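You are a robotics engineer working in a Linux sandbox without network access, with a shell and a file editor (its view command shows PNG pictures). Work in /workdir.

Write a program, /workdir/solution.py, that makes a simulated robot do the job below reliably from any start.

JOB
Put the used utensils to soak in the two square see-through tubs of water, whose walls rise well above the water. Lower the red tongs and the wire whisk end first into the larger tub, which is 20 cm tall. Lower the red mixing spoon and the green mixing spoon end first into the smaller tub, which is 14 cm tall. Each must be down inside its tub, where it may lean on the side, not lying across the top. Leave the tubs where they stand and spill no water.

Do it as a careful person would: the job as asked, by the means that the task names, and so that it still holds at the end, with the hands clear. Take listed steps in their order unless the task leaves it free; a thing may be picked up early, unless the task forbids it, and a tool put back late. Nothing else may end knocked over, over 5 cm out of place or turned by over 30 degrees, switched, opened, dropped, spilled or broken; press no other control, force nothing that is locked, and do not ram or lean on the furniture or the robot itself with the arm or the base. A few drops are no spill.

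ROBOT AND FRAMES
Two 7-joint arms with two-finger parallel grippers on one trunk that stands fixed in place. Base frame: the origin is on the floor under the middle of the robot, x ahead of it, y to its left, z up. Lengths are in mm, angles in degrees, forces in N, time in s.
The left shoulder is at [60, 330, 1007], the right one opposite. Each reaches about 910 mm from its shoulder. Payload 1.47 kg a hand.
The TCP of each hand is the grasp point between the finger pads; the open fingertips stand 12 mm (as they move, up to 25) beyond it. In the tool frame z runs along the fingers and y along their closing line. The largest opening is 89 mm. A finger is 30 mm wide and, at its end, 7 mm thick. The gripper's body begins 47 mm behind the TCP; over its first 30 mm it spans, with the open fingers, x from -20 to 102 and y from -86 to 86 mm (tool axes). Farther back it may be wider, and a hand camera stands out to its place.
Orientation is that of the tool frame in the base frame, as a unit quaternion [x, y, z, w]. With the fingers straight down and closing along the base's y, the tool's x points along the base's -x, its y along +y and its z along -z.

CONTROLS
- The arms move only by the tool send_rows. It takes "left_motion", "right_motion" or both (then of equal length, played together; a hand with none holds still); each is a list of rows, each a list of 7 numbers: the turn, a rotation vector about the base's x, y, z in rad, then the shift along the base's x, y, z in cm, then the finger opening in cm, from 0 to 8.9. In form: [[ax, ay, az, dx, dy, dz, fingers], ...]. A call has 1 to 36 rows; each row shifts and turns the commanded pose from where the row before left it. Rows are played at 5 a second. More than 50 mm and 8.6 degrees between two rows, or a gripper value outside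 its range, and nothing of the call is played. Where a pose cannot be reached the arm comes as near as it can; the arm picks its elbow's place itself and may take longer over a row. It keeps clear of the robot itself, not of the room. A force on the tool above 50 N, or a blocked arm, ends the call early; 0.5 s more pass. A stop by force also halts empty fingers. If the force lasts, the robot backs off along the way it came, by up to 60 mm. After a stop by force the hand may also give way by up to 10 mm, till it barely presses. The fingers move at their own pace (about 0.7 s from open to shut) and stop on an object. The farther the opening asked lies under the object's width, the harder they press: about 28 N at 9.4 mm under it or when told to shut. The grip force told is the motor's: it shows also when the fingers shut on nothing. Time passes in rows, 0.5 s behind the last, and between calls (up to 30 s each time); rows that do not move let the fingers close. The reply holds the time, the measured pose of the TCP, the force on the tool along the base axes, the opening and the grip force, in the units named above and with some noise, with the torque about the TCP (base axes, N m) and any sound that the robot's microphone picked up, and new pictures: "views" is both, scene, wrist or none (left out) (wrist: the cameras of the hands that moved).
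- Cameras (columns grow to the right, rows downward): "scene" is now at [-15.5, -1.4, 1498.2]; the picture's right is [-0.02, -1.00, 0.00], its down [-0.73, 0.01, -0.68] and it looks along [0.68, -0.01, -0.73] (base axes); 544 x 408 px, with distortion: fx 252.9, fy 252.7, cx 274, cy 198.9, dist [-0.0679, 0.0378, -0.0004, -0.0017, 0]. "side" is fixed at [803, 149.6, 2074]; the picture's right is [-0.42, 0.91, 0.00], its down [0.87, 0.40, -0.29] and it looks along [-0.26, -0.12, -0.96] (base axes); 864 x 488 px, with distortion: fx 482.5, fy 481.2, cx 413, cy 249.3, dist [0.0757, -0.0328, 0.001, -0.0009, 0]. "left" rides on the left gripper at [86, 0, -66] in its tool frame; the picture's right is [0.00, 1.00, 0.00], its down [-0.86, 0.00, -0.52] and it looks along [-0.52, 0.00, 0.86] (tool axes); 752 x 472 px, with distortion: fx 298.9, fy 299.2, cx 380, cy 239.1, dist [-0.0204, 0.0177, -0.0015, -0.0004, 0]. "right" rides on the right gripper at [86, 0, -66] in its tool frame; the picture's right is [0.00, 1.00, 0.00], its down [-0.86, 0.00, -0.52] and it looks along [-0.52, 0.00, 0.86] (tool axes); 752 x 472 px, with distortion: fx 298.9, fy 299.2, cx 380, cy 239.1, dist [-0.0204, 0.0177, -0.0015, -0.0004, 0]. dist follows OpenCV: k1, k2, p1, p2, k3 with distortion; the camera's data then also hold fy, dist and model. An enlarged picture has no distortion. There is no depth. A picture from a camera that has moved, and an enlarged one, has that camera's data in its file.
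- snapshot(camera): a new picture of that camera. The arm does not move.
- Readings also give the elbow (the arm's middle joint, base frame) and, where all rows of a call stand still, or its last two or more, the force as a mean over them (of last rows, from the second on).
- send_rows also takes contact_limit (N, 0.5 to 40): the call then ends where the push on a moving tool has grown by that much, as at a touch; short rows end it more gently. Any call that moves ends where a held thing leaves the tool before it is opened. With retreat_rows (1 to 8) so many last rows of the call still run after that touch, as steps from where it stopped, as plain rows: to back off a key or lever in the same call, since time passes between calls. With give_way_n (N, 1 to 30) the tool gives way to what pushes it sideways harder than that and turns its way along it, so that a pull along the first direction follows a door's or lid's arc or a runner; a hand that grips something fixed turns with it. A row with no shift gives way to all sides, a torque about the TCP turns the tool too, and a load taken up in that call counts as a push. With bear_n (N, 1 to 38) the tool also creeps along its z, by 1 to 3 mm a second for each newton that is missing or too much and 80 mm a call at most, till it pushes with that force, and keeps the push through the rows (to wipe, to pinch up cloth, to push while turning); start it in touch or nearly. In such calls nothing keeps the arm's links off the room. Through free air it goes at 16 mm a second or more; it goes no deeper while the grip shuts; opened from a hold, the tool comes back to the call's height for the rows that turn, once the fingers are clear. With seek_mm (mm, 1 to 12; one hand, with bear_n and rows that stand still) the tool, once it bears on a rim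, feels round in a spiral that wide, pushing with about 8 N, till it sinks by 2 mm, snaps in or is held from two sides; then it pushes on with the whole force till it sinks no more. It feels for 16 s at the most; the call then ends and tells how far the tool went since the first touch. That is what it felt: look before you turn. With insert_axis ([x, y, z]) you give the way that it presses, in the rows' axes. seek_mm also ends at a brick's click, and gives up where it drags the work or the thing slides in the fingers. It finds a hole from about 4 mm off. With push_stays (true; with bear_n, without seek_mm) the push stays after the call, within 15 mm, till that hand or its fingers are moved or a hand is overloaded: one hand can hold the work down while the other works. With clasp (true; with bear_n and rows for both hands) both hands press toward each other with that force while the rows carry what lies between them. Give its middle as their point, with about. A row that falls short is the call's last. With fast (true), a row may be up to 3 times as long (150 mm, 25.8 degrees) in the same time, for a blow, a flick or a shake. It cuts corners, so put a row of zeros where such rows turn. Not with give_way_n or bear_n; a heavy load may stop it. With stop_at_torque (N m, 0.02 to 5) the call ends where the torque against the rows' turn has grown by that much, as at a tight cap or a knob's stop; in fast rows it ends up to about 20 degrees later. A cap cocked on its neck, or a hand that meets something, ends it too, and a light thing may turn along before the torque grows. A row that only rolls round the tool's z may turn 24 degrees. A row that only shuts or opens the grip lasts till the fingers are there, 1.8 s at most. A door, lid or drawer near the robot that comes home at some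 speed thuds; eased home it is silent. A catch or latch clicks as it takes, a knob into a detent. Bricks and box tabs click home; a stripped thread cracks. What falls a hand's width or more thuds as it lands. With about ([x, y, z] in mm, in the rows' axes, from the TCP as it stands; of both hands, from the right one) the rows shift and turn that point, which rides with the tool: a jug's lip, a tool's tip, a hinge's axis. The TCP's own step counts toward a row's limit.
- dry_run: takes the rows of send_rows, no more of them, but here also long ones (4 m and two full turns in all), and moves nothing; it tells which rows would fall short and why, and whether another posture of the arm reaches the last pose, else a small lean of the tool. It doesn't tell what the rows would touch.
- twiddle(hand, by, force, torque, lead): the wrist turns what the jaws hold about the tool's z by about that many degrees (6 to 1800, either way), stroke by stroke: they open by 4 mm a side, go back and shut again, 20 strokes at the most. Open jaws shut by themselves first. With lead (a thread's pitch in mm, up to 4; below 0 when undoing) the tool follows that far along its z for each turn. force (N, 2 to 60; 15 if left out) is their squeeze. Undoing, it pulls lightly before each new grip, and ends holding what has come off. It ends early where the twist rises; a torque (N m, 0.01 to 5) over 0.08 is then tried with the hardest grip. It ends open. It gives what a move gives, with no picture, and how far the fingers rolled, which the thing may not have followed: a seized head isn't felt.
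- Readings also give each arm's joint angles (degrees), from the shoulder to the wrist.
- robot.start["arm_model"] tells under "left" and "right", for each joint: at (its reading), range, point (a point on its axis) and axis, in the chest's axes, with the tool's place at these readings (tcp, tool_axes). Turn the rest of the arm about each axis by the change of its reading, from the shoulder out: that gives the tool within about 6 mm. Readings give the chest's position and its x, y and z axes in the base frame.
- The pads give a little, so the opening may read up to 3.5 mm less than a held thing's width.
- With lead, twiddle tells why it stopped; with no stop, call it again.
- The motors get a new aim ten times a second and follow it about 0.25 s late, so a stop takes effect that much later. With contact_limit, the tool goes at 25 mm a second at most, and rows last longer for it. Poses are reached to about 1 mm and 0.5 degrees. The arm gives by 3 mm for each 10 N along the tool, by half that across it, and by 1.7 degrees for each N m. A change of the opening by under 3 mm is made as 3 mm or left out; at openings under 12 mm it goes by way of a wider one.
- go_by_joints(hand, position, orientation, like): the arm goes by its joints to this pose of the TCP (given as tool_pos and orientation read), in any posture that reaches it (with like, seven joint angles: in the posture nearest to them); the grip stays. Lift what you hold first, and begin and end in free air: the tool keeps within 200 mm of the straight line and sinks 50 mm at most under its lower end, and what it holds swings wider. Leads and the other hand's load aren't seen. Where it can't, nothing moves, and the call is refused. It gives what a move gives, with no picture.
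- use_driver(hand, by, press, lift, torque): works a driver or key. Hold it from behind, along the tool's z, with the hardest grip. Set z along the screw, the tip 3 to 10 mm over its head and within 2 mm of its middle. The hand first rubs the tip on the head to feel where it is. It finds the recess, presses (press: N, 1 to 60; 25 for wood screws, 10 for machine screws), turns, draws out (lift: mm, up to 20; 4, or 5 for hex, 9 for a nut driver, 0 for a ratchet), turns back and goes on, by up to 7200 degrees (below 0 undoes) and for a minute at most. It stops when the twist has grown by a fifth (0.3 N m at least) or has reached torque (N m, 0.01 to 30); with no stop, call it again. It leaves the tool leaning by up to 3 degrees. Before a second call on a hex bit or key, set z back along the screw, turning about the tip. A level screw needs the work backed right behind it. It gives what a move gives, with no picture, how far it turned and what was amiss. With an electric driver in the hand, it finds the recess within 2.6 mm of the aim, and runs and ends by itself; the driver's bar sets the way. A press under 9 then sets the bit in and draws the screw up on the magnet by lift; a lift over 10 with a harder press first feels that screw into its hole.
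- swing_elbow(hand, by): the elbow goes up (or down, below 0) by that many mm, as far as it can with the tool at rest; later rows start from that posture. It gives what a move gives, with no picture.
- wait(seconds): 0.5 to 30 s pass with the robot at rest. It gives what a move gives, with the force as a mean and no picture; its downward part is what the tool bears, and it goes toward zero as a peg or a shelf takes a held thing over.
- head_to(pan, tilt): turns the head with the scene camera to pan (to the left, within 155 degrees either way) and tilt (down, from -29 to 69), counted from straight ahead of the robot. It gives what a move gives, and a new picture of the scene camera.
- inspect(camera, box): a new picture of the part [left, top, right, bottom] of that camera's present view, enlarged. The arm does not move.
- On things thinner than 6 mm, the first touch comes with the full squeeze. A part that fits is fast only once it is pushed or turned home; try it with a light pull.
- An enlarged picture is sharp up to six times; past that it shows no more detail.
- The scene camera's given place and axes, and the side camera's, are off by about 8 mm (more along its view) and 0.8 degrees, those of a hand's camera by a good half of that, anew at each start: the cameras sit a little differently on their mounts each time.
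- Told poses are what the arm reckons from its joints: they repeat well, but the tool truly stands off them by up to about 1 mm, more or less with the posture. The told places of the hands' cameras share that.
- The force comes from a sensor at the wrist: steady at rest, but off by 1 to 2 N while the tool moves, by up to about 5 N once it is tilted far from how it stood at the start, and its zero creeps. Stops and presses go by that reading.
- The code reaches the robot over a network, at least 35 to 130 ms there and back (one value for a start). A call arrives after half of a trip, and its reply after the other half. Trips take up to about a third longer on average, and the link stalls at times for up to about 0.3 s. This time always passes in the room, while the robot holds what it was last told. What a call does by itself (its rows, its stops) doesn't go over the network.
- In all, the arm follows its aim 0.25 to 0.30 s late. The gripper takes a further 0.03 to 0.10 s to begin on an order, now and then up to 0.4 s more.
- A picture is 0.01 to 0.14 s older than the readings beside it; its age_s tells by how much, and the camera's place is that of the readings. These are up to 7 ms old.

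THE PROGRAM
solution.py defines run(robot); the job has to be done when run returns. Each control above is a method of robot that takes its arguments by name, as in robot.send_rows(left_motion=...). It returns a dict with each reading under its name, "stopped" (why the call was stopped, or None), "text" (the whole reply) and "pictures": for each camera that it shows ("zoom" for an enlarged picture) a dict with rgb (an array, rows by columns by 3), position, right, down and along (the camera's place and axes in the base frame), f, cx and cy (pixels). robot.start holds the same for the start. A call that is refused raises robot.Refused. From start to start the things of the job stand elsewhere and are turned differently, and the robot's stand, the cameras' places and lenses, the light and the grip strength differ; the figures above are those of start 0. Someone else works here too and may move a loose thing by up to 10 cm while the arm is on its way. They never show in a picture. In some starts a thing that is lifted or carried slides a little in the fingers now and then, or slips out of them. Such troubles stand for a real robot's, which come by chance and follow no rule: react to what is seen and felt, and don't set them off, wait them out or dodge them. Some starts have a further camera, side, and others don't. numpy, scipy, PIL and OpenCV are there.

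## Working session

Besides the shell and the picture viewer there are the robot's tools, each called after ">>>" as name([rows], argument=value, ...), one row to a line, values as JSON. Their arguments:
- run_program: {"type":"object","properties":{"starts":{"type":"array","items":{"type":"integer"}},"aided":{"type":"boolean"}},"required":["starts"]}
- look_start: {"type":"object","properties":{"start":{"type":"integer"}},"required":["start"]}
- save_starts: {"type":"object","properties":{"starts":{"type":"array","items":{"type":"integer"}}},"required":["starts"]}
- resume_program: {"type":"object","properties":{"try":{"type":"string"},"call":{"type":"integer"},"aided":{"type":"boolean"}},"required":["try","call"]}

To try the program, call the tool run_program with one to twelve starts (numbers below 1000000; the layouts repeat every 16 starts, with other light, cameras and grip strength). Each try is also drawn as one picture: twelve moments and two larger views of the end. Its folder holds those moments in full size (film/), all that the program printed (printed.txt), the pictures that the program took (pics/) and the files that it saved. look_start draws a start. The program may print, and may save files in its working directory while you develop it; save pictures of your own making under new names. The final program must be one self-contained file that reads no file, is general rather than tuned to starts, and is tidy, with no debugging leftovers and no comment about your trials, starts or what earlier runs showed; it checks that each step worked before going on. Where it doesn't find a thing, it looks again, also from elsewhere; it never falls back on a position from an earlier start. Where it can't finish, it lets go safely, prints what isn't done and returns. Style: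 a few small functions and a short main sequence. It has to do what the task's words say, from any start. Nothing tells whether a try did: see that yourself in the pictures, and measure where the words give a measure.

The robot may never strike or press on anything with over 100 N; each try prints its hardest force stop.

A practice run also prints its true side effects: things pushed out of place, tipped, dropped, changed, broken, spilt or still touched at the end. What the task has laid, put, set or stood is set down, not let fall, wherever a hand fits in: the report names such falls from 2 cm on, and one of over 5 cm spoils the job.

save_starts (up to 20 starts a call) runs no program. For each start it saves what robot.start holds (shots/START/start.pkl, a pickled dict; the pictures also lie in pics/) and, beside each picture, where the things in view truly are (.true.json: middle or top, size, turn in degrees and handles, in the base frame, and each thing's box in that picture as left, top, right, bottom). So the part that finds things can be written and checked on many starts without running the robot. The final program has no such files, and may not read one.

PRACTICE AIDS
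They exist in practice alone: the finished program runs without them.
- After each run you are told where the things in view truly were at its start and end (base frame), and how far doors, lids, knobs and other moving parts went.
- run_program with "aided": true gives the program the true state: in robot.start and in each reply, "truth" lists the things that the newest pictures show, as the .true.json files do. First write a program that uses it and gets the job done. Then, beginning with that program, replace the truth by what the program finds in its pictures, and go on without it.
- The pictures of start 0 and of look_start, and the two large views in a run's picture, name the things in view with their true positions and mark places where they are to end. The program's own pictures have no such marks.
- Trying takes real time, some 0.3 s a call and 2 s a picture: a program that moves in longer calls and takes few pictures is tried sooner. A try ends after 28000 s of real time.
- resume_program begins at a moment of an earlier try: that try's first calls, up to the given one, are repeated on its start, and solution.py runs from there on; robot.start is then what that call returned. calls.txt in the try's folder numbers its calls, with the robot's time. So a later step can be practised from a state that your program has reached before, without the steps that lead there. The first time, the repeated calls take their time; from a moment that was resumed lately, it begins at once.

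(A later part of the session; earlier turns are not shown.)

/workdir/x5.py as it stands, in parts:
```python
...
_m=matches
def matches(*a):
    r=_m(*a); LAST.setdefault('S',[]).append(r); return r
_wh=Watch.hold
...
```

```bash
cd /workdir && cat src/f_job.py
```

```text
# ---------------------------------------------------------------- finding things

VIEWPOINTS = [(480, 700), (660, 600), (700, 330), (520, 130), (720, -80), (680, -400), (480, -330)]
EYE_HEIGHT = 400
SLANTS = shift(z=110) @ spin(np.array([(0.65, -0.3, 0), (0, -0.75, 0), (-0.65, -0.3, 0), (0, 0, 0)]))
GOOD_MATCH = {"red": 0.42, "green": 0.42, "water": 0.5, "wire": 0.6}


def look_down(arms, place, slant=np.eye(4)):
    """A picture from a hand's camera that looks down, straight or at a slant, from as near over a place as it gets."""
    arm, idle = sorted(arms, key=lambda arm: norm(place[:2] - arm.points[0, :2]))
    idle.park()
    offsets = (RANDOM.normal(0, 1, (600, 3)) * RANDOM.uniform(0.3, 2, (600, 1))).clip((-5, -5, -1))
    eyes = shift(*place[:2], arm.world.table) @ slant @ pose(50 * offsets + (0, 0, EYE_HEIGHT))
    cameras = eyes @ turn("z", RANDOM.uniform(0, 360, len(eyes))) @ turn("x", 180) @ shift(y=50)
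    joints, reached = arm.inverse(cameras @ np.linalg.inv(CAMERA))
    costs = norm(offsets) ** 2 + (off_middle(joints) ** 12).sum(1) + norm(joints - arm.joints) / 3
    costs += cramped(arm.rooms(joints, OPEN), 80, 40)
    arm.travel(joints[draw(np.where(reached, 10 * costs, np.inf), 1)[0]])
    return arm.snapshot()


def survey(arms):
    return [look_down(arms, np.array(place)) for place in VIEWPOINTS]


def likely_places(arms, name):
    """Where to look for a thing: where it was last, then where new surveys of the table suggest."""
    world = arms[0].world
    yield from [middle_of(guise, world.poses[guise]) for guise in guises(name) if guise in world.poses]
    for _ in range(2):
        pictures = survey(arms)
        allowed = well_seen(pictures, world)
        for _ in range(3):
            place = middle_of(*recognise(name, pictures, world, allowed)[:2])
            allowed &= ~near(place, 130)
            yield place


def in_a_tub(world, name, frame):
    balls = placed(frame, balls_of(name))
    return any((norm(balls[balls[:, 2] < world.table + tub.height - 40, :2] - world.poses[key][:2, 3])
                < tub.foot - 5).any() for key, tub in TUBS.items())


def is_there(name, picture, world, frame, score):
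    """Whether a match is good, is no better as another thing, and, for a utensil, lies outside the tubs."""
    if score < GOOD_MATCH[cue_of(name)]:
        return False
    covered = footprint(name, frame)
    for rival in UTENSILS | TUBS:
        if rival not in guises(name) and cue_of(rival) == cue_of(name):
            other, other_score, _ = locate(rival, [picture], world, near(middle_of(name, frame), 110))
            if other_score > score + 0.04 and (cKDTree(footprint(rival, other)).query(covered)[0] < 10).mean() > 0.4:
                return False
    return name in TUBS or not in_a_tub(world, name, frame)


def find_standing(arms, name):
    """Look from all sides for a utensil that stands or leans outside the tubs, and note its pose."""
    world, upright = arms[0].world, guises(name)[0]
    ends = world.poses.keys() & {*guises(name), UTENSILS[name].tub}
    place = np.mean([middle_of(end, world.poses[end]) for end in ends], 0)

    def cost(frame):
        world.note(upright, frame)
        return best_plan(plan_soak, arms, upright).cost

    for _ in range(3):
        frame, score = locate_standing(upright, [look_down(arms, place, slant) for slant in SLANTS], world, place)
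        if score < 0.05 or in_a_tub(world, upright, frame):
            return False
        place, last = middle_of(upright, frame), place
        if score > (0.36 if name == "whisk" else 0.14) and norm(place[:2] - last[:2]) < 60:
            for arm in arms:
                arm.park()
            world.note(upright, min(rolled(upright, frame), key=cost))
            return True
    return False


def find(arms, name):
    """Look for a thing on the table and note its pose; returns the name for the way it lies, if it was found."""
    world = arms[0].world
    for place in likely_places(arms, name):
        for _ in range(3):
            picture = look_down(arms, place)
            guise, frame, score, shown = recognise(name, [picture], world, near(place, 130))
            if not is_there(guise, picture, world, frame, score):
                break
            place, last = middle_of(guise, frame), place
            if shown > 0.85 and norm(place[:2] - last[:2]) < 80:
                world.found(guise, frame)
                return guise
    if name in UTENSILS and find_standing(arms, name):
        return guises(name)[0]
    print(f"no {name} to be seen on the table")
    return None


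def still_there(arms, tub):
    """Whether a tub is seen where it stood, be it half hidden by a utensil in it."""
    stood = arms[0].world.poses[tub]
    frame, score, _ = refine(tub, [look_down(arms, stood[:3, 3])], stood)
    return score > 0.35 and norm((frame - stood)[:3, 3]) < 10


def get_bearings(arms):
    """Find the table, the errors of the hands' cameras, the things of the job and what else stands there."""
    world, pictures = arms[0].world, survey(arms)
    world.set_table(table_height(pictures))
    for name in ("green spoon", "red spoon", "tongs"):
        world.poses[name] = locate(name, pictures, world, well_seen(pictures, world))[0]
    errors, height = calibrate(pictures, world)
    world.set_table(height)
    for arm in arms:
        arm.camera_error = errors[arm.side]
    pictures = [remounted(picture, errors[picture["side"]]) for picture in pictures]
    allowed = well_seen(pictures, world)
    for name in sorted(TUBS, key=lambda name: -locate(name, pictures, world, allowed)[1]):
        world.poses[name] = locate(name, pictures, world, allowed)[0]
        allowed &= ~near(world.poses[name][:3, 3], 100)
    if not all(find(arms, name) for name in TUBS):
        raise Trouble("it is not safe to work without knowing where both tubs stand")
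    world.poses["whisk"] = locate("whisk", pictures, world, allowed)[0]
    for name in sum(JOB.values(), ()):
        find(arms, name)
    world.clutter = clutter(pictures, world)


class Watch:
    """Close views of a tub and the air over it, from the head and from the hand that is idle."""

    def __init__(self, idle, name, head_view):
        self.robot, self.world, self.name, self.tub = idle.robot, idle.world, name, UTENSILS[name].tub
        middle, self.boxes = self.world.poses[self.tub][:3, 3] + (0, 0, TUBS[self.tub].height + 30), {}
        hand_view = taken_from(self.robot.start["pictures"][idle.side], idle.at @ CAMERA)
        for camera, view in (("scene", head_view), (idle.side, hand_view)):
            size = np.array(view["rgb"].shape[1::-1])
            half = (250 * pixels_per_mm(view, middle) * size / size[1]).clip(20, size / 2)
            centre = np.clip(project(view, middle), half, size - half)
            self.boxes[camera] = np.r_[centre - half, centre + half].astype(int).tolist()
        self.before = self.pictures()

    def pictures(self):
        return [call(self.robot, "inspect", camera=camera, box=box)["pictures"]["zoom"]
                for camera, box in self.boxes.items()]

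    def changes(self):
        """Views of what is new, after making sure that the tub still stands where it stood."""
        pairs = list(zip(self.pictures(), self.before))
        water = carry(self.world.poses[self.tub], template(self.tub, 8)[0])
        if max(likeness(*pair, water) for pair in pairs) < 0.25:
            raise Trouble(f"the {self.tub} is not seen where it stood")
        return [change(*pair) for pair in pairs]

    def hold(self, plan):
        """The hold after any swing or slide in the fingers; slides within the cameras' errors don't count."""
        swing, slide = grid(np.arange(-100, 101, 2), np.arange(-80, 51, 5))
        holds = shift(-slide) @ plan.hold @ shift(z=18) @ turn("y", swing) @ shift(z=-18)
        balls = held_shape(self.name)
        strings = placed(plan.arm.at @ np.linalg.inv(holds), balls)
        beyond_fingers = ramp(balls[:, 0] + slide[:, None] - plan.hold[0, 3], 20, 40)
        scores = np.array([matches(self.name, view, strings, beyond_fingers) for view in self.changes()])
        best = (scores.mean(0) - (swing / 400) ** 2 - (slide / 250) ** 2).argmax()
        if scores[:, best].max() < 0.2:
            raise Trouble(f"the {self.name} is not seen in the hand")
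        return shift(slide[best].clip(-15, 15)) @ holds[best]

    def sees_it_soaking(self, lowered):
        """Whether the utensil stands in the tub; if so, its pose is noted.

        One view will do for a coloured utensil that was lowered there; else a view against it counts double.
        """
        name = guises(self.name)[0]
        frames = self.world.poses[self.tub] @ leanings(name, 10, np.arange(0, 180, 20))
        strings = placed(frames, balls_of(name))
        scores = np.array([matches(name, change(*pair), strings) for pair in zip(self.pictures(), self.before)])
        best = scores.sum(0).argmax()
        views = scores[:, best]
        if (views.max() if lowered and name != "whisk" else np.minimum(views, 2 * views).mean()) < 0.1:
            return False
        self.world.note(name, frames[best])
        return True


# ---------------------------------------------------------------- handling a utensil

def sees_handle(arm, name):
    """Whether the end of a utensil's handle lies where it should, as far as the hand's camera can tell."""
    _, height, radius = section(name, 10)
    end = carry(arm.world.poses[name], columns(np.c_[4:26:2], np.r_[-12:13:2], height + radius / 2))
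    picture = halved(arm.snapshot())
    seen, cue = (layers([picture], cue, end).max(-1).mean() for cue in ("seen", cue_of(name)))
    return seen < 0.9 or cue > 0.2


def come_down(plan, depth):
    """Bring the fingers down beside a utensil, at most so far past their aim; tells whether they touched."""
    arm, tool = plan.arm, plan.arm.world.poses[plan.name] @ plan.hold
    arm.world.tried.append(tool[:3, 3])
    arm.fingers(plan.opening)
    arm.travel(plan.joints)
    arm.move(rises(tool, [70]))
    return arm.touch(rises(tool, (arm.world.table_doubt + 5, -depth)), 3)


def nudge(plan):
    """Push a utensil aside with the shut fingers."""
    arm = plan.arm
    come_down(plan, 0)
    rise = (arm.at - arm.world.poses[plan.name] @ plan.hold)[2, 3]
    if rise > arm.world.table_doubt:
        raise Trouble(f"the fingers did not come down beside the {plan.name}")
    arm.follow(shift(z=rise) @ plan.path @ plan.hold, 5, contact_limit=8)


def pinch(plan):
    """Feel for the table beside a utensil and shut the fingers on it; returns the plan for the height felt.

    There is no table beside a handle that stands up or juts over the edge, where that of the whisk droops.
    """
    arm, name, world = plan.arm, plan.name, plan.arm.world
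    aim, rise = world.poses[name] @ plan.hold, 0
    if is_standing(world.poses[name]):
        come_down(plan, 0)
    elif come_down(plan, world.table_doubt + 5 + carry(plan.hold, fingertips(plan.opening))[:, 2].min()):
        rise = carry(arm.at, fingertips(arm.width))[:, 2].min() - world.table
        if rise > world.table_doubt:
            raise Trouble(f"the fingers did not come down on the table beside the {name}")
        arm.move([shift(z=rise) @ aim])
    else:
        arm.follow([shift(z=-32 if name == "whisk" else -6) @ aim], 2, contact_limit=3)
    if name not in world.doubted and not sees_handle(arm, name):
        world.doubted.add(name)
        raise Trouble(f"the handle of the {name} is not where it was")
    arm.fingers(0)
    if not arm.holds():
        raise Trouble(f"the fingers missed the {name}")
    if rise:
        world.set_table(world.table + rise)
        world.table_doubt = 7
    return plan._replace(path=shift(z=rise) @ plan.path)


def lay_down(plan, path):
    """Take a held utensil along a path that ends on the table, and leave it there."""
    arm, heads = plan.arm, path @ head_of(plan.name)
    lifts = 12 - 30 * path[:, 2, 0] - (heads - heads[-1])[:, 2, 3]
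    tools = shift(z=lifts.clip(0)) @ path @ plan.hold
    while len(tools) and arm.follow(tools) == OUT_OF_REACH:
        tools = tools[arm.nearest(tools) + 2:]
    if arm.holds():
        arm.follow([shift(z=-10) @ path[-1] @ plan.hold], 2, contact_limit=4)
        arm.world.poses[plan.name] = path[-1]


def lower(plan, watch):
    """Lower a held utensil into its tub until it stands on the floor, and let it go."""
    arm, name, head = plan.arm, plan.name, head_of(plan.name)
    over, shunned, blocked = plan.path[-1], [], False
    for tries in range(10):
        if not arm.holds():
            raise Trouble(f"the {name} slipped out of the hand")
        hold = watch.hold(plan)
        if blocked or norm(((arm.at @ np.linalg.inv(hold) - over) @ head)[:3, 3]) > min(12 + 5 * tries, 22):
            over, blocked = over_rim(name, plan_lowering(plan, hold, shunned)), False
            arm.move([over @ hold])
            continue
        top, depth = arm.at, TUBS[watch.tub].height + OVER_RIM
        try:
            touched = arm.touch(shift(z=np.array([30, -25]) - depth) @ top, 2)
            blocked = not touched or (top - arm.at)[2, 3] < depth - 14 - 5 * len(shunned)
            if not blocked:
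                watch.changes()
                arm.fingers(plan.opening)
                arm.world.poses[name] = shift(z=-depth) @ over
                return arm.move(retreats(arm.at))
            shunned.append(over)
        finally:
            if arm.holds():
                arm.move([top])
    raise Trouble(f"the {name} did not go down into the {watch.tub}")


def let_go(plan):
    """Open the hand and lift it clear; a utensil that is still held is first laid back where it was."""
    arm = plan.arm
    if arm.holds():
        back = plan.path[arm.nearest(plan.path @ plan.hold)::-1]
        lay_down(plan, np.array([*back, arm.world.poses[plan.name]]))
    arm.fingers(plan.opening)
    arm.follow(rises(arm.at, [np.clip(arm.world.table + 350 - arm.at[2, 3], 0, HOVER)]))


def carry_out(plan, watch):
    """Do as planned with a utensil, and end with the hand empty and clear; tells whether all went well."""
    try:
        if plan.act == "nudge":
            nudge(plan)
        elif plan.act == "slide":
            plan = pinch(plan)
            lay_down(plan, plan.path)
            plan.arm.fingers(plan.opening)
        else:
            plan = pinch(plan)
            plan.arm.move(plan.path @ plan.hold)
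            lower(plan, watch)
        return True
    except Trouble as trouble:
        print(trouble)
        return False
    finally:
        let_go(plan)


# ---------------------------------------------------------------- the job

def soak(arms, names, tub, head_view):
    """Put utensils into their tub one by one; returns those that were then seen in it."""
    soaking, slides = {}, 0
    for _ in range(12):
        try:
            names = [guise for name in names if (guise := find(arms, name))]
            if not names or not (still_there(arms, tub) or find(arms, tub)):
                break
            for arm in arms:
                arm.park()
            plan = choose_plan(arms, names, easy=3 + slides / 2)
            slides = 0 if plan.act == "soak" else slides + 1
            watch = Watch(next(arm for arm in arms if arm is not plan.arm), plan.name, head_view)
            went_well = carry_out(plan, watch)
            plan.arm.park()
            soaking[plan.name] = plan.act == "soak" and watch.sees_it_soaking(went_well)
            if went_well and soaking[plan.name]:
                names.remove(plan.name)
        except Trouble as trouble:
            print(trouble)
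    return [guises(name)[0] for name in soaking if soaking[name] and name not in names]


def run(robot):
    world, done = World(), []
    arms = [Arm(robot, side, world) for side in ("left", "right")]
    try:
        head_view = call(robot, "head_to", pan=0, tilt=40)["pictures"]["scene"]
        get_bearings(arms)
        for tub, _ in product(TUBS, range(2)):
            done += soak(arms, [name for name in JOB[tub] if name not in done], tub, head_view)
    except Trouble as trouble:
        print(trouble)
    undone = [name for name in sum(JOB.values(), ()) if name not in done]
    print("Not seen in their tubs: " + ", ".join(undone) if undone else "All four utensils are soaking.")
```

```bash
cd /workdir && sed -i 's/^def matches(\*a):/def matches(*a,**k):/; s/r=_m(\*a); LAST/r=_m(*a,**k); LAST/' x5.py x8.py x7.py && grep -n "def matches" -A1 x5.py x8.py x7.py && diff x5.py x7.py; cat src/a_geo.py src/b_vis.py
```

```text
x5.py:47:def matches(*a,**k):
x5.py-48-    r=_m(*a,**k); LAST.setdefault('S',[]).append(r); return r
--
x8.py:47:def matches(*a,**k):
x8.py-48-    r=_m(*a,**k); LAST.setdefault('S',[]).append(r); return r
--
x7.py:47:def matches(*a,**k):
x7.py-48-    r=_m(*a,**k); LAST.setdefault('S',[]).append(r); return r
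2c2
< RESUMED={}
---
> RESUMED={'large tub':('whisk',),'small tub':()}
58,59c58,59
< def _soaking(s,l):
<     LAST['S']=[]; r=_ws(s,l); S=np.array(LAST['S']); say('SOAKING',s.name,r,S[:,S.sum(0).argmax()]*100)
---
> def _soaking(s):
>     LAST['S']=[]; r=_ws(s); S=np.array(LAST['S']); say('SOAKING',s.name,r,S[:,S.sum(0).argmax()]*100)
62,64c62,64
< _la=locate_standing
< def locate_standing(name,P,w,pl):
<     t0=_t.process_time(); F,sc=_la(name,P,w,pl); say('ALOFT',name,'%.2f'%sc,centre_of(name,F),'x',F[:3,0]*100,'z',F[:3,2]*100,'%.0fs'%(_t.process_time()-t0))
---
> _la=locate_aloft
> def locate_aloft(name,P,w):
>     t0=_t.process_time(); F,sc=_la(name,P,w); say('ALOFT',name,'%.2f'%sc,middle_of(name,F),'x',F[:3,0]*100,'z',F[:3,2]*100,'%.0fs'%(_t.process_time()-t0))
82a83,89
> def get_bearings(arms):
>     w=arms[0].world; l=LAY[LN]; w.table=860; w.table_doubt=7
>     for n in [*sum(JOB0.values(),()),*TUBS]: w.found(n,tpose(l,n))
>     for n in INTUB:
>         F=stands(w,n); w.poses[n]=F[norm((F@shift(140))[:,:3,3]-INTUB[n]).argmin()]
>     w.poses.update(LASTP); w.clutter=np.vstack([chain((1000,y,870,70),(1000,y+1,880,70)) for y in range(100,900,170)]+[chain((520,860,880,40),(700,860,880,40))])
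> JOB0=dict(JOB); LN='14'; INTUB={'tongs':(640,128,1000)}; LASTP={'whisk':shift(600,560,860)@turn('z',-90)}
"""Stand four utensils, working end down, in two tubs of water.

Poses are 4x4 matrices in the base frame, lengths are in mm. A utensil's frame lies under the
end of its handle with x toward the working end; a tub's frame lies under its middle.
"""
from collections import namedtuple
from contextlib import suppress
from functools import cache
from itertools import product

import cv2
import numpy as np
from scipy.optimize import least_squares, minimize
from scipy.spatial import ConvexHull, cKDTree
from scipy.spatial.transform import Rotation
from scipy.special import softmax

RANDOM = np.random.default_rng(0)


class Trouble(Exception):
    """A step did not work."""


# ---------------------------------------------------------------- geometry

def pose(at=(0, 0, 0), axes=np.eye(3)):
    """Poses from places and rotation matrices, singly or in arrays."""
    at, axes = np.asarray(at, float), np.asarray(axes, float)
    out = np.zeros(np.broadcast_shapes(at.shape[:-1], axes.shape[:-2]) + (4, 4))
    out[..., :3, :3], out[..., :3, 3], out[..., 3, 3] = axes, at, 1
    return out


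def columns(*values):
    return np.stack(np.broadcast_arrays(*values), -1)


def shift(x=0, y=0, z=0):
    return pose(columns(x, y, z))


def spin(vectors):
    """Poses turned by rotation vectors."""
    matrices = Rotation.from_rotvec(np.reshape(vectors, (-1, 3))).as_matrix()
    return pose(axes=matrices.reshape(np.shape(vectors) + (3,)))


def turn(axis, degrees):
    """Poses turned about the axis 'x', 'y' or 'z'."""
    return spin(np.radians(degrees)[..., None] * np.eye(3)["xyz".index(axis)])


def twist(start, end):
    """The rotation vectors that turn the start poses into the end poses."""
    return Rotation.from_matrix(end[..., :3, :3] @ start[..., :3, :3].swapaxes(-1, -2)).as_rotvec()


def blend(start, end, count):
    """Paths (paths, count, 4, 4) of even steps from the start poses to the end poses."""
    part = np.linspace(0, 1, count + 1)[1:, None]
    path = spin(part * twist(start, end)[:, None]) @ start[..., None, :, :]
    path[..., :3, 3] = start[..., None, :3, 3] + part * (end - start)[:, None, :3, 3]
    return path


def carry(frame, points):
    """Points (..., n, 3) given in a frame (..., 4, 4), in the frame's parent."""
    return points @ frame[..., :3, :3].swapaxes(-1, -2) + frame[..., None, :3, 3]


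def placed(frame, balls):
    """Balls (x, y, z, radius) given in a frame, in the frame's parent."""
    centres = carry(frame, balls[..., :3])
    return np.concatenate([centres, np.broadcast_to(balls[..., 3:], centres.shape[:-1] + (1,))], -1)


def bottom(balls):
    return (balls[..., 2] - balls[..., 3]).min(-1)


def norm(vectors):
    return np.linalg.norm(vectors, axis=-1)


def unit(vectors):
    return vectors / norm(vectors)[..., None]


def grid(*values):
    """All combinations of the values, one array for each list given."""
    return [axis.ravel() for axis in np.meshgrid(*values, indexing="ij")]


def chain(*nodes, step=12):
    """Balls strung along a line through the nodes."""
    nodes = np.array(nodes, float)
    run = np.r_[0, np.cumsum(norm(np.diff(nodes[:, :3], axis=0)))]
    places = np.linspace(0, run[-1], int(run[-1] / step) + 2)
    return np.stack([np.interp(places, run, column) for column in nodes.T], 1)


def square_distance(xy, half, corner=30):
    """Signed distance from the outline of a square with round corners."""
    over = np.abs(xy) - np.asarray(half - corner)[..., None]
    return norm(over.clip(0)) + over.max(-1).clip(None, 0) - corner


# ---------------------------------------------------------------- the things

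# weight is in N; balance is measured from the handle's end, and so is grip: where the hold may begin, and
# where it ends for soaking, for sliding, and for sliding at need. roll is the hand's lean to the side.
Utensil = namedtuple("Utensil", "tub cue length weight balance grip roll strokes")
# foot, rim and water are half widths; level is the water's depth.
Tub = namedtuple("Tub", "height foot rim water level")

TONGS = [[(7, 0, 22, 7), (18, 0, 22, 8)],
         [(38, -8, 15, 3.5), (275, -33, 15, 3.5)], [(38, 8, 15, 3.5), (275, 33, 15, 3.5)]]
TONGS_ON_SIDE = [[(7, 0, 14, 5), (22, 0, 15, 7)],
                 [(46, 0, 8, 10), (174, 0, 5, 11)], [(238, 0, 4, 11), (263, 0, 4, 15)],
                 [(46, 0, 27, 10), (174, 0, 53, 11)], [(238, 0, 64, 11), (263, 0, 69, 15)]]
WHISK = [[(11, 0, 12, 11.5), (116, 0, 19, 8.5)], [(130, 0, 20, 6), (240, 0, 28, 31), (266, 0, 29, 27)]]
SPOON = [[(9, 0, 4, 11.5), (130, 0, 14, 6.5), (184, 0, 11, 5.5)],
         [(198, 0, 11, 16), (220, 0, 11, 26), (243, 0, 11, 17)]]
UTENSILS = {"tongs": Utensil("large tub", "red", 278, 1.5, 140, (48, 80, 180, 210), 13, TONGS),
            "tipped tongs": Utensil("large tub", "red", 278, 1.5, 140, (52, 80, 120, 130), 13, TONGS_ON_SIDE),
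            "whisk": Utensil("large tub", "wire", 293, 1.3, 195, (38, 70, 115, 260), 14, WHISK),
            "red spoon": Utensil("small tub", "red", 260, 0.9, 125, (60, 100, 175, 230), 7, SPOON),
            "green spoon": Utensil("small tub", "green", 260, 0.9, 125, (60, 100, 175, 230), 7, SPOON)}
JOB = {"large tub": ("tongs", "whisk"), "small tub": ("red spoon", "green spoon")}
TUBS = {"large tub": Tub(200, 76, 85, 77.5, 55), "small tub": Tub(140, 66, 75, 70.5, 45)}


def guises(name):
    """The names of a thing for each way in which it can lie."""
    return ("tongs", "tipped tongs") if "tongs" in name else (name,)


def balls_of(name, step=12):
    return np.vstack([chain(*stroke, step=step) for stroke in UTENSILS[name].strokes])


def section(name, along):
    """How far a utensil's parts lie aside, how high, and their radius, so far from the handle's end."""
    balls = np.abs(balls_of(name, step=3))
    weights = softmax(-((np.asarray(along)[..., None] - balls[:, 0]) / 4) ** 2, axis=-1)
    return np.moveaxis(weights @ balls[:, 1:], -1, 0)


def held_shape(name):
    """Balls along a utensil in the hand: one line, but for the two thin arms of tongs held by their edges."""
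    if name == "tipped tongs":
        return balls_of(name, step=6) * (1, 1, 1, 0.4)
    along = np.arange(0, UTENSILS[name].length, 6)
    return columns(along, 0, *section(name, along)[1:])


def spine(name, along):
    """Frames on a utensil's centre line, so far from the handle's end."""
    return shift(along, 0, section(name, along)[1])


def middle_of(name, frame):
    return (frame if name in TUBS else frame @ shift(UTENSILS[name].length / 2))[:3, 3]


def head_of(name):
    """The frame in the middle of a utensil's working end."""
    return spine(name, UTENSILS[name].length - 25)


def is_standing(frames):
    """Whether a utensil at these poses is head down and fairly upright."""
    return frames[..., 2, 0] < -0.65


def rolled(name, frame):
    """The poses in which a utensil fills the same room as in this one: turned about its own axis."""
    head, angles = head_of(name), np.radians(np.arange(0, 360, 45 if name == "whisk" else 180))
    axis = unit((head - spine(name, 50))[:3, 3])
    return frame @ head @ spin(columns(angles) * axis) @ np.linalg.inv(head)


# ---------------------------------------------------------------- seeing

CELL = 4
AREA = np.stack(np.meshgrid(np.arange(200, 1150, CELL), np.arange(-800, 1000, CELL), 0, indexing="ij"), -1)[:, :, 0]


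def project(picture, points):
    """Pixel coordinates of points in the base frame."""
    seen = (points - picture["position"]) @ np.array([picture[k] for k in ("right", "down", "along")]).T
    x, y = np.moveaxis((seen[..., :2] / seen[..., 2:].clip(1)).clip(-3, 3), -1, 0)
    k1, k2, p1, p2, _ = picture.get("dist", np.zeros(5))
    r2 = x * x + y * y
    radial = 1 + k1 * r2 + k2 * r2 * r2
    u = x * radial + 2 * p1 * x * y + p2 * (r2 + 2 * x * x)
    v = y * radial + 2 * p2 * x * y + p1 * (r2 + 2 * y * y)
    return u * picture["f"] + picture["cx"], v * picture.get("fy", picture["f"]) + picture["cy"]


def pixels_per_mm(picture, points):
    return picture["f"] / ((points - picture["position"]) @ picture["along"]).clip(20)


def sample(image, picture, points):
    """An image's values where a picture shows the points; 0 outside it."""
    u, v = (c.reshape(-1, c.shape[-1]).astype(np.float32) for c in project(picture, points))
    return cv2.remap(image, u, v, cv2.INTER_LINEAR).reshape(points.shape[:-1])


def blur(image, sigma):
    return cv2.GaussianBlur(image, (0, 0), sigma)


def spread(image, size):
    return cv2.dilate(image, cv2.getStructuringElement(cv2.MORPH_ELLIPSE, (size, size)))


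def ramp(value, low, high):
    return np.clip((value - low) / (high - low), 0, 1)


def over_usual(image):
    """An image less its usual value, taken from its middle."""
    rows, cols = image.shape
    return image - np.median(image[rows // 6:rows * 3 // 5, cols // 4:cols * 3 // 4])


def tints(picture):
    """How much redder, greener and bluer than usual each pixel is."""
    r, g, b = np.moveaxis(np.log(blur(picture["rgb"].astype(np.float32), 0.7) + 8), -1, 0)
    return np.array([over_usual(tint) for tint in (r - np.maximum(g, b), g - np.maximum(r, b), (g + b) / 2 - r)])


def shades(picture):
    return np.log(picture["rgb"].mean(2, np.float32) + 15)


def wires(image, plain):
    """Where the plain parts of an image are dense with fine lines, from 0 to 1."""
    fine = over_usual(blur(np.abs(blur(image, 0.7) - blur(image, 2)), 1))
    return -spread(-spread(ramp(fine, 0.01, 0.035) * plain, 11), 13)


def waters(picture):
    """How much each pixel is tinted like water, but for glare; red and green things are painted over."""
    red, green, blue = tints(picture)
    glare = spread(ramp(picture["rgb"].max(2).astype(np.float32), 205, 235), 7)
    clear = 1 - spread(ramp(np.maximum(red, green), 0.08, 0.2), 7)
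    water = (blur(blue, 1) / 0.07).clip(-1, 1) * clear * (1 - glare)
    return water + (1 - clear) * blur(water, 10) / (blur(clear, 10) + 0.05)


def uncovered(picture, balls):
    """An image that is 0 where a picture shows these balls, and 1 elsewhere."""
    image, centres = np.ones(picture["rgb"].shape[:2], np.float32), balls[:, :3]
    for u, v, radius in zip(*project(picture, centres), balls[:, 3] * pixels_per_mm(picture, centres)):
        cv2.circle(image, (round(u), round(v)), round(radius), 0, -1)
    return image


def cues(picture):
    """Maps up to 1 of what the fingers leave in view, and of what looks red, green, like wire and like water."""
    if "cues" not in picture:
        seen = uncovered(picture, picture["fingers"] + (0, 0, 0, 6))
        red, green, _ = tints(picture)
        red, green = ramp(red, 0.45, 0.9), ramp(green, 0.25, 0.55)
        plain = seen * (1 - spread(np.maximum(red, green), 7))
        picture["cues"] = {"seen": seen, "red": red * seen, "green": green * seen, "water": waters(picture) * seen,
                           "wire": wires(shades(picture), plain * uncovered(picture, picture["scenery"]))}
    return picture["cues"]


def layers(pictures, cue, points):
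    return np.array([sample(cues(picture)[cue], picture, points) for picture in pictures])


def overlay(pictures, cue, points):
    """A cue at points, averaged over the pictures that show them."""
    return layers(pictures, cue, points).sum(0) / layers(pictures, "seen", points).sum(0).clip(1)


def table_height(pictures):
    """The height of the table, from where the pictures agree on the coloured things that lie on it."""
    def agreement(height):
        views = sum(layers(pictures, cue, AREA + (0, 0, height + 11)) for cue in ("red", "green"))
        return (views.sum(0) ** 2).sum() / ((views ** 2).sum() + 1)

    rough = max(range(650, 1050, 12), key=agreement)
    return max(range(rough - 12, rough + 13), key=agreement)


@cache
def template(name, band):
    """Points on and around a thing, with weights that average to 1 on it and count against it around it."""
    xy = columns(*grid(np.arange(-119, 340, 2), np.arange(-119, 120, 2)))
    if name in TUBS:
        gap, height = square_distance(xy, TUBS[name].water, 26), np.full(len(xy), TUBS[name].level)
    else:
        balls = balls_of(name, step=3)
        gaps = norm(xy[:, None] - balls[:, :2]) - balls[:, 3]
        gap, height = gaps.min(1), balls[gaps.argmin(1), 2]
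    margin, band, against = (4, 20, 2) if name == "whisk" else (1, band, 1)
    inside, around = (gap < 0) & (gap > -20), (gap > margin) & (gap < margin + band)
    weights = inside / inside.sum() - against * around / around.sum()
    return np.c_[xy, height][weights != 0], weights[weights != 0]


def footprint(name, frame):
    points, weights = template(name, 8)
    return carry(frame, points[weights > 0])[:, :2]


def search(name, view, allowed):
    """The best (x, y, yaw) for a thing in a map of the area, with its middle in the allowed cells."""
    points, weights = template(name, 26 if name in TUBS else 14)
    middle, reach = np.r_[points[:, :2].mean(0), 0], 208 // CELL
    best = (-np.inf,)
    for yaw in range(0, 90 if name in TUBS else 360, 4):
        cells = np.rint(carry(turn("z", yaw), points - middle)[:, :2] / CELL).astype(int) + reach
        kernel = np.zeros((2 * reach + 1,) * 2, np.float32)
        np.add.at(kernel, tuple(cells.T), weights)
        scores = cv2.filter2D(view, -1, kernel, borderType=cv2.BORDER_CONSTANT) - 2 * ~allowed
        origin = AREA.reshape(-1, 3)[scores.argmax()] - carry(turn("z", yaw), middle[None])[0]
        best = max(best, (scores.max(), *origin[:2], yaw))
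    return best[1:]


def polish(score, steps):
    """The values near zero where the score is highest, and that score."""
    simplex = np.vstack([np.zeros(len(steps)), np.diag(steps)])
    fit = minimize(lambda values: -score(values), simplex[0], method="Nelder-Mead",
                   options={"initial_simplex": simplex, "xatol": 0.1, "fatol": 1e-4})
    return fit.x, -fit.fun


def cue_of(name):
    return "water" if name in TUBS else UTENSILS[name].cue


def refine(name, pictures, start):
    """The best pose for a thing near a pose, how well it matches, and how much of it is in view, up to 1."""
    points, weights = template(name, 8)

    def frame(values):
        return start @ shift(*values[:2]) @ turn("z", values[2])

    def view(cue, values):
        fuller = np.clip(values[3], -10, 15) if name in TUBS else 0
        return overlay(pictures, cue, carry(frame(values), points) + (0, 0, fuller))

    values, score = polish(lambda values: view(cue_of(name), values) @ weights, [4, 4, 2] + [6] * (name in TUBS))
    shown = view("seen", values) @ weights.clip(0)
    return frame(values), score / max(shown, 0.3), shown


def locate(name, pictures, world, allowed):
    """As refine, for a thing anywhere in the allowed cells; other known things are left out of account."""
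    level = AREA + (0, 0, world.table + (TUBS[name].level if name in TUBS else head_of(name)[2, 3]))
    free = world.room(columns(*np.moveaxis(level, -1, 0), 0), [*guises(name), "clutter", "left", "right"]) > 10
    x, y, yaw = search(name, overlay(pictures, cue_of(name), level) * (free | (name in TUBS)), allowed)
    return refine(name, pictures, shift(x, y, world.table) @ turn("z", yaw))


def recognise(name, pictures, world, allowed):
    """As locate, for a thing that may lie in any way; the name for that way comes first."""
    return max(((guise, *locate(guise, pictures, world, allowed)) for guise in guises(name)), key=lambda seen: seen[2])


def locate_standing(name, pictures, world, place):
    """The best pose near a place for a utensil that stands or leans on its head, and how well it matches."""
    others = [placed(world.poses[other], balls_of(other)) + (0, 0, 0, 8)
              for other in UTENSILS if other in world.poses and other not in guises(name)]
    pictures = [picture | {"fingers": np.vstack([picture["fingers"], *others]), "scenery": np.zeros((0, 4))}
                for picture in pictures]
    balls, heads = balls_of(name, 18), shift(*place[:2])[None] @ turn("y", 90)
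    for scatter, copies, slack in ((1, 30000, 16), (0.15, 40, 8), (0.07, 40, 4), (0.03, 40, 4), (0.015, 40, 4)):
        x, y, *turns = RANDOM.normal(0, scatter, (5, len(heads) * copies)) * np.c_[[150, 150, 2, 0.35, 0.35]]
        heads = shift(x, y) @ np.repeat(heads, copies, 0) @ spin(columns(*turns))
        frames = heads @ np.linalg.inv(head_of(name))
        frames = shift(z=world.table - bottom(placed(frames, balls))) @ frames
        scores = np.mean([matches(name, picture, placed(frames, balls), slack=slack) for picture in pictures], 0)
        scores -= ~is_standing(frames)
        heads = heads[scores.argsort()[-60:]]
    return frames[scores.argmax()], scores.max()


def camera_of(picture):
    return pose(picture["position"], columns(picture["right"], picture["down"], picture["along"]))


def taken_from(picture, camera):
    return picture | dict(zip(("right", "down", "along", "position"), camera[:3].T))


def remounted(picture, error):
    """A picture whose camera's place is corrected by a pose."""
    return taken_from(picture, camera_of(picture) @ error)


def calibrate(pictures, world):
    """The errors of the hands' cameras, and the table's height, with which the pictures agree best."""
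    sightings = {name: [] for name in world.poses}
    for name, picture in product(world.poses, pictures):
        frame, score, shown = refine(name, [picture], world.poses[name])
        if score > 0.4 and shown > 0.97:
            marks = carry(frame, spine(name, np.array([50, 220]))[:, :3, 3])
            sightings[name].append((picture, carry(np.linalg.inv(camera_of(picture)), marks), marks[:, 2:]))

    def errors(values):
        return dict(zip(("left", "right"), (pose(2.5 * v[:3]) @ spin(0.005 * v[3:]) for v in values[1:].reshape(2, 6))))

    def misses(values):
        out, mounts = [values], errors(values)
        for seen in filter(None, sightings.values()):
            marks = []
            for picture, rays, heights in seen:
                camera = camera_of(picture) @ mounts[picture["side"]]
                rays = rays @ camera[:3, :3].T
                marks.append(camera[:3, 3] + rays * (heights + 40 * values[0] - camera[2, 3]) / rays[:, 2:])
            out.append((marks - np.mean(marks, 0)).ravel() / 2.5)
        return np.concatenate(out)

    values = least_squares(misses, np.zeros(13), loss="soft_l1").x
    return errors(values), world.table + 40 * values[0]


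def near(place, radius):
    """The cells of the area within a radius of a place."""
    return norm(AREA[..., :2] - place[:2]) < radius


def well_seen(pictures, world):
    """The cells of the area that two pictures or more show, and that are not far out of reach."""
    return (layers(pictures, "seen", AREA + (0, 0, world.table)).sum(0) > 1.5) & (AREA[..., 0] < 950)


def clutter(pictures, world):
    """Balls that cover whatever else stands on the table: places over it where the pictures all show edges."""
    def solid(height):
        points = AREA + (0, 0, world.table + height)
        return (overlay(pictures, "wire", points) > 0.75) & (layers(pictures, "seen", points).sum(0) > 0.5)

    def balls(height):
        return columns(AREA[..., 0], AREA[..., 1], world.table + height, 6)

    front = min(frame[0, 3] for frame in world.poses.values())
    outline = (spread(-spread(-solid(45).astype(np.float32), 4), 4) > 0) & (world.room(balls(20)) > 22)
    outline &= (AREA[..., 0] > front) | (np.abs(AREA[..., 1]) > 700)
    return np.vstack([balls(height)[::2, ::2][(outline & solid(height))[::2, ::2]] for height in range(10, 80, 15)])


def halved(picture):
    rgb = cv2.resize(picture["rgb"], None, fx=0.5, fy=0.5, interpolation=cv2.INTER_AREA)
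    return picture | {"rgb": rgb} | {key: picture[key] / 2 for key in ("f", "fy", "cx", "cy")}


def change(picture, before):
    """A picture whose cues show only what is new since an earlier picture of the same view."""
    now, then = tints(picture), tints(before).clip(0)
    plain = 1 - spread(ramp(np.maximum(now, then)[0], 0.45, 0.9), 7)
    return picture | {"cues": {"red": ramp(now[0] - then[0], 0.15, 0.45), "green": ramp(now[1] - then[1], 0.1, 0.3),
                               "wire": wires(shades(picture) - shades(before), plain)}}


def matches(name, picture, strings, counted=1, slack=32):
    """How well a picture shows a utensil along each string of balls, allowing for its camera's error."""
    centres, radii = strings[..., :3], strings[..., 3:].clip(6)
    image = blur(cues(picture)[cue_of(name)], 3 * pixels_per_mm(picture, centres.mean((0, 1))))
    side = unit(np.cross(centres.mean(1) - picture["position"], centres[:, -1] - centres[:, 0]))[:, None]

    def match(error):
        inside, outside = (sum(sample(image, picture, centres + side * (error + way * reach)) for way in (-1, 1))
                           for reach in (radii / 2, radii + 12))
        return (((inside - outside) / 2 - 0.15) * counted).mean(1) - (error / 90) ** 2

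    return np.max([match(error) for error in range(-slack, slack + 1, 4)], 0)


def likeness(picture, before, points):
    """How alike the edges are where two pictures of the same view show the points, from -1 to 1."""
    edges = [sample(np.tanh((blur(grey, 1.5) - blur(grey, 4)) / 0.03), picture, points)
             for grey in (shades(picture), shades(before))]
    return edges[0] @ edges[1] / (norm(edges[0]) * norm(edges[1]) + 1e-6)
```

```bash
cd /workdir && cat src/c_arm.py src/e_move.py
```

```text
# ---------------------------------------------------------------- the robot's shape and the room

JOINT_LOW = np.radians([-110, -65, -75, 30, -160, -50, -170])
JOINT_HIGH = np.radians([110, 95, 75, 152, 160, 142, 170])
PARKED = np.radians([-56, 6, 0, 90, 80, 127, -104])
CAMERA = shift(86, 0, -66) @ turn("y", -31.2) @ turn("z", 90)
OPEN = 89
FINGER_BALLS = 12


def fingertips(opening):
    """The outer corners of the fingertips in the tool frame; they swing forward as they close."""
    beyond = np.sqrt(55 ** 2 - (opening / 2 - 9) ** 2) - 30
    return np.stack([columns(x, side * (opening / 2 + 7), beyond) for x in (-15, 15) for side in (-1, 1)], -2)


def hand_balls(opening):
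    """Balls that cover the hand in its tool frame, those of the fingers first."""
    tip, half = fingertips(opening)[..., 0, 2], opening / 2
    fingers = [(x, side * (half + r - 2), tip - back, r)
               for side in (-1, 1) for x in (-9, 9) for back, r in ((6, 6), (22, 8), (42, 10))]
    knuckles = [(0, side * y, z, 20) for side in (-1, 1)
                for y, z in ((half + 18, tip - 64), (38 + 0.33 * opening, -72), (48, -92))]
    body = [(0, y, z, r) for y in (-18, 18) for z, r in ((-70, 24), (-95, 38), (-130, 42))]
    camera = [(86, y, -66, 22) for y in (-12, 12)] + [(70, 0, -95, 16), (52, 0, -120, 16)]
    balls = fingers + knuckles + body + camera + [(0, 0, -175, 52)]
    return np.stack(np.broadcast_arrays(*[columns(*ball) for ball in balls]), -2)


class Kinematics:
    """Forward and inverse kinematics of one arm, for many postures at once."""

    def __init__(self, start, side):
        model = start["arm_model"][side]
        chest = pose(start["chest position"], np.transpose(start["chest axes"]))
        self.zero = np.radians(model["at"])
        self.axes = unit(np.array(model["axis"]) @ chest[:3, :3].T)
        self.points = carry(chest, np.array(model["point"]))
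        tool_axes = Rotation.from_matrix(np.transpose(model["tool_axes"])).as_matrix()
        self.tool = chest @ pose(model["tcp"], tool_axes)

    def bearing(self, places):
        """The directions from the shoulder to places, in radians about the vertical."""
        away = places - self.points[0]
        return np.arctan2(away[..., 1], away[..., 0])

    def forward(self, joints):
        """Tool poses, and a point on each joint's axis and its direction."""
        frame, points, axes = np.tile(np.eye(4), (len(joints), 1, 1)), [], []
        for point, axis, angle in zip(self.points, self.axes, (joints - self.zero).T):
            points.append(frame[:, :3, :3] @ point + frame[:, :3, 3])
            axes.append(frame[:, :3, :3] @ axis)
            swing = Rotation.from_rotvec(angle[:, None] * axis).as_matrix()
            frame = frame @ pose(point - swing @ point, swing)
        return frame @ self.tool, np.stack(points, 1), np.stack(axes, 1)

    def nearer(self, joints, goals, ease):
        """One step of the joints toward tool poses, eased away from their ends; and the miss before it."""
        tool, points, axes = self.forward(joints)
        miss = np.c_[(goals - tool)[:, :3, 3] / 300, twist(tool, goals)][..., None]
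        jacobian = np.dstack([np.cross(axes, tool[:, None, :3, 3] - points) / 300, axes]).swapaxes(1, 2)
        away = -ease * (0.25 * off_middle(joints) ** 9 + 0.05 * joints * np.eye(7)[2])[..., None]
        square = jacobian @ jacobian.swapaxes(1, 2) + 1e-3 * np.eye(6)
        step = (jacobian.swapaxes(1, 2) @ np.linalg.solve(square, miss - jacobian @ away) + away)[..., 0]
        return joints + step / (np.abs(step).max(1, keepdims=True) / 0.4).clip(1), norm(miss[..., 0])

    def inverse(self, goals, joints=None):
        """Postures for tool poses, near the given ones or else easy ones, and whether they reach."""
        if joints is None:
            joints = np.tile(np.radians([0, 5, 0, 80, 0, 70, 0]), (len(goals), 1))
            joints[:, 0] = self.bearing(goals[:, :3, 3] - 150 * goals[:, :3, 2]) * self.axes[0, 2]
            for count in range(34):
                joints, _ = self.nearer(joints, goals, ease=1)
                roll = (joints[:, 6] + np.pi) % (2 * np.pi) - np.pi
                joints = joints.clip(JOINT_LOW, JOINT_HIGH)
                joints[:, 6] = roll if count < 20 else joints[:, 6]
        for _ in range(7):
            joints, miss = self.nearer(joints, goals, ease=0)
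            joints = joints.clip(JOINT_LOW, JOINT_HIGH)
        return joints, miss < 0.004

    def links(self, joints):
        """Tool poses, and balls that cover the upper arm, the forearm and the wrist."""
        tool, points, axes = self.forward(joints)
        shoulder, elbow, wrist = points[:, 1], points[:, 3], points[:, 4]
        heel = wrist + axes[:, 4] * ((elbow - wrist) * axes[:, 4]).sum(1, keepdims=True)
        centres = [(shoulder + elbow) / 2, elbow, *np.linspace(heel, wrist, 6),
                   tool[:, :3, 3] - 225 * tool[:, :3, 2]]
        radii = np.broadcast_to(np.c_[[90, 100, 90, 80, 65, 62, 65, 72, 55]], (len(joints), 9, 1))
        return tool, np.dstack([np.stack(centres, 1), radii])


def off_middle(joints):
    """How far joints are from the middle of their range, from -1 to 1."""
    return (2 * joints - JOINT_HIGH - JOINT_LOW) / (JOINT_HIGH - JOINT_LOW)


class World:
    """What is known of the table and the things on it."""

    def __init__(self):
        self.table, self.table_doubt, self.margin, self.poses = 970, 30, 4, {}
        self.borne, self.tried, self.doubted, self.clutter = [], [], set(), np.zeros((0, 4))
        self.solids = {"mast": chain((-20, 0, 750, 80), (-20, 0, 1560, 90), step=60)}

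    def set_table(self, height):
        self.poses = {name: shift(z=height - self.table) @ frame for name, frame in self.poses.items()}
        self.table = height

    def note(self, name, frame):
        self.poses = {other: self.poses[other] for other in self.poses if other not in guises(name)} | {name: frame}

    def found(self, name, frame):
        """Note a thing that rests on the table; the table reaches at least as far as such things."""
        self.note(name, frame)
        feet = columns(*grid((-55, 55), (-55, 55), (0,))) if name in TUBS else columns([50, 210], 0, 0)
        self.borne.extend(carry(frame, feet)[:, :2])

    def overhang(self, frames):
        """How far a utensil at these poses lies beyond the part of the table that is known."""
        edges, feet = ConvexHull(self.borne).equations, carry(frames, columns([70, 200], 0, 0))
        return (feet[..., :2] @ edges[:, :2].T + edges[:, 2]).max((-2, -1))

    def scenery(self):
        """Balls that fill the tubs and cover the clutter."""
        x, y, z = grid(np.linspace(-1, 1, 5), np.linspace(-1, 1, 5), np.linspace(0, 1, 8))
        balls = [self.clutter]
        for name in TUBS.keys() & self.poses.keys():
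            tub = TUBS[name]
            half = tub.foot + z * (tub.rim - tub.foot) - 25
            balls.append(placed(self.poses[name], columns(x * half, y * half, z * tub.height, 25)))
        return np.vstack(balls)

    def room(self, balls, but=()):
        """The free room around each ball, with some things left out; the table does not count."""
        loose = {name: placed(frame, balls_of(name)) for name, frame in self.poses.items() if name in UTENSILS}
        loose["clutter"] = self.clutter
        solids = {name: solid + (0, 0, 0, self.margin) for name, solid in loose.items()} | self.solids
        others = np.vstack([solid for name, solid in solids.items() if name not in but])
        reach, nearest = cKDTree(others[:, :3]).query(balls[..., :3], k=2)
        room = (reach - others[nearest, 3]).min(-1)
        for name in TUBS.keys() & self.poses.keys():
            tub, local = TUBS[name], carry(np.linalg.inv(self.poses[name]), balls[..., :3])
            half = np.interp(local[..., 2], (0, tub.height), (tub.foot, tub.rim))
            wall = square_distance(local[..., :2], half - 2)
            room = np.minimum(room, np.hypot(wall, (local[..., 2] - tub.height).clip(0)) - 2)
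        return room - balls[..., 3]

    def hand_room(self, tools, opening, but):
        """The least free room around the hand at each tool pose; the fingers may touch the table."""
        balls = placed(tools, hand_balls(opening))
        return np.minimum(self.room(balls, but).min(-1), bottom(balls[..., FINGER_BALLS:, :]) - self.table)


# ---------------------------------------------------------------- moving

OUT_OF_REACH = "out of reach"


def call(robot, control, **arguments):
    try:
        return getattr(robot, control)(**arguments)
    except robot.Refused as refusal:
        raise Trouble(f"{control} was refused: {refusal}") from refusal


class Arm(Kinematics):
    """One arm with its hand: its readings and its moves."""

    def __init__(self, robot, side, world):
        super().__init__(robot.start, side)
        self.robot, self.side, self.world = robot, side, world
        self.opening, self.camera_error = OPEN, np.eye(4)
        self.note(robot.start)

    def note(self, reply):
        """Take over the readings of a reply; tells what stopped the call early, if anything."""
        axes = Rotation.from_quat(reply[f"{self.side}_orientation"]).as_matrix()
        self.at = pose(reply[f"{self.side}_tool_pos"], axes)
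        self.joints = np.radians(reply[f"{self.side}_joint angles"])
        self.width = reply[f"{self.side}_gripper_width"]
        self.hand = placed(self.at, hand_balls(self.width))
        self.world.solids[self.side] = np.vstack([self.links(self.joints[None])[1][0], self.hand])
        return reply.get("stopped") or (OUT_OF_REACH if OUT_OF_REACH in reply.get("text", "") else None)

    def rooms(self, joints, opening, name=None):
        """The least free room around the arm and the hand in each posture, one utensil left out."""
        tool, links = self.links(joints)
        but = [name, self.side]
        hand = placed(tool, hand_balls(opening))[:, ::2, None]
        own = norm(hand[..., :3] - links[:, None, :5, :3]) - hand[..., 3] - links[:, None, :5, 3]
        return np.min([self.world.hand_room(tool, opening, but), self.world.room(links, but).min(1),
                       bottom(links[:, 1:]) - self.world.table, own.min((1, 2)) + 20], 0)

    def send(self, steps, **options):
        """Play steps (turn in rad, shift in mm); tells what stopped them early, if anything."""
        rows = [[*step[:3], *step[3:] / 10, self.opening / 10] for step in np.array(steps, float)]
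        for first in range(0, len(rows), 36):
            motion = {f"{self.side}_motion": np.array(rows[first:first + 36]).tolist()}
            if stopped := self.note(call(self.robot, "send_rows", **motion, **options)):
                return stopped
        return None

    def follow(self, path, step=20, **options):
        """Move the tool through poses in even rows; tells what stopped it early, if anything."""
        starts = np.array([self.at, *path[:-1]])
        legs = np.c_[twist(starts, np.array(path)), (path - starts)[:, :3, 3]]
        counts = np.rint(np.maximum(norm(legs[:, :3]) * 280, norm(legs[:, 3:])) / step).astype(int).clip(1)
        return self.send(np.repeat(legs / counts[:, None], counts, 0), **options)

    def move(self, path, step=20):
        """Move the tool through poses, and make sure that it got to the last."""
        stopped = self.follow(path, step)
        if stopped or norm((self.at - path[-1])[:3, 3]) > 8 or norm(twist(self.at, path[-1])) > 0.06:
            raise Trouble(f"the {self.side} hand did not get there: {stopped or OUT_OF_REACH}")

    def nearest(self, path):
        """The index of the pose in a path that the tool is nearest to."""
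        return (norm((path - self.at)[:, :3, 3]) + 200 * norm(twist(self.at, path))).argmin()

    def touch(self, poses, force):
        """Go to a first pose, and slowly on to a second, until the tool meets this force; tells whether it did."""
        stopped = self.follow(poses[:1], 5, contact_limit=force + 0.5) or self.follow(poses[1:], 2, contact_limit=force)
        return stopped not in (None, OUT_OF_REACH)

    def fingers(self, opening):
        self.opening = opening
        self.send(np.zeros((3, 6)))

    def holds(self):
        return self.opening == 0 and self.width > 6

    def route(self, goal):
        """Postures that lead the empty hand to the goal posture through free air."""
        ends = np.array([self.joints, goal])
        least = min(20, self.rooms(ends, self.opening).min() - 4)
        floor = self.forward(ends)[0][:, 2, 3].min() - 100
        for count, spread in ((1, 0), (80, 0.3), (250, 0.6)):
            vias = ends[0] + [[0.3], [0.7]] * (goal - ends[0]) + RANDOM.normal(0, spread, (count, 1, 7))
            vias = (vias + RANDOM.normal(0, spread / 2, vias.shape)).clip(JOINT_LOW, JOINT_HIGH)
            nodes = np.concatenate([np.tile(ends[0], (count, 1, 1)), vias, np.tile(goal, (count, 1, 1))], 1)
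            legs = np.diff(nodes, axis=1)
            steps = (nodes[:, :3, None] + columns(np.linspace(0.05, 0.95, 10)) * legs[:, :, None]).reshape(-1, 7)
            room = np.minimum(self.rooms(steps, self.opening), self.forward(steps)[0][:, 2, 3] - floor)
            tight = cramped(room, 70, least).reshape(count, -1).mean(1)
            best = (6 * tight + norm(legs).sum(1) / 3).argmin()
            if tight[best] < (0.15 if spread < 0.5 else np.inf):
                return nodes[best, 1:] if spread else ends[1:]
        raise Trouble(f"there is no free way for the {self.side} arm")

    def travel(self, goal):
        """Go to a posture by the joints, in pieces short enough to keep to the route."""
        for node in self.route(goal):
            for joints in np.linspace(self.joints, node, int(np.abs(node - self.joints).max() / 1.2) + 2)[1:]:
                tool = self.forward(joints[None])[0][0]
                reply = call(self.robot, "go_by_joints", hand=self.side, position=tool[:3, 3].tolist(),
                             orientation=Rotation.from_matrix(tool[:3, :3]).as_quat().tolist(),
                             like=np.degrees(joints).tolist())
                if stopped := self.note(reply):
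                    raise Trouble(f"the {self.side} arm was stopped: {stopped}")

    def park(self):
        """Go aside, out of the other arm's way, with the camera toward the middle of the table."""
        if np.abs(self.joints - PARKED).max() > 0.15:
            self.travel(PARKED)

    def snapshot(self):
        picture = call(self.robot, "snapshot", camera=self.side)["pictures"][self.side]
        known = {"side": self.side, "fingers": self.hand[:FINGER_BALLS], "scenery": self.world.scenery()}
        return remounted(picture, self.camera_error) | known
```

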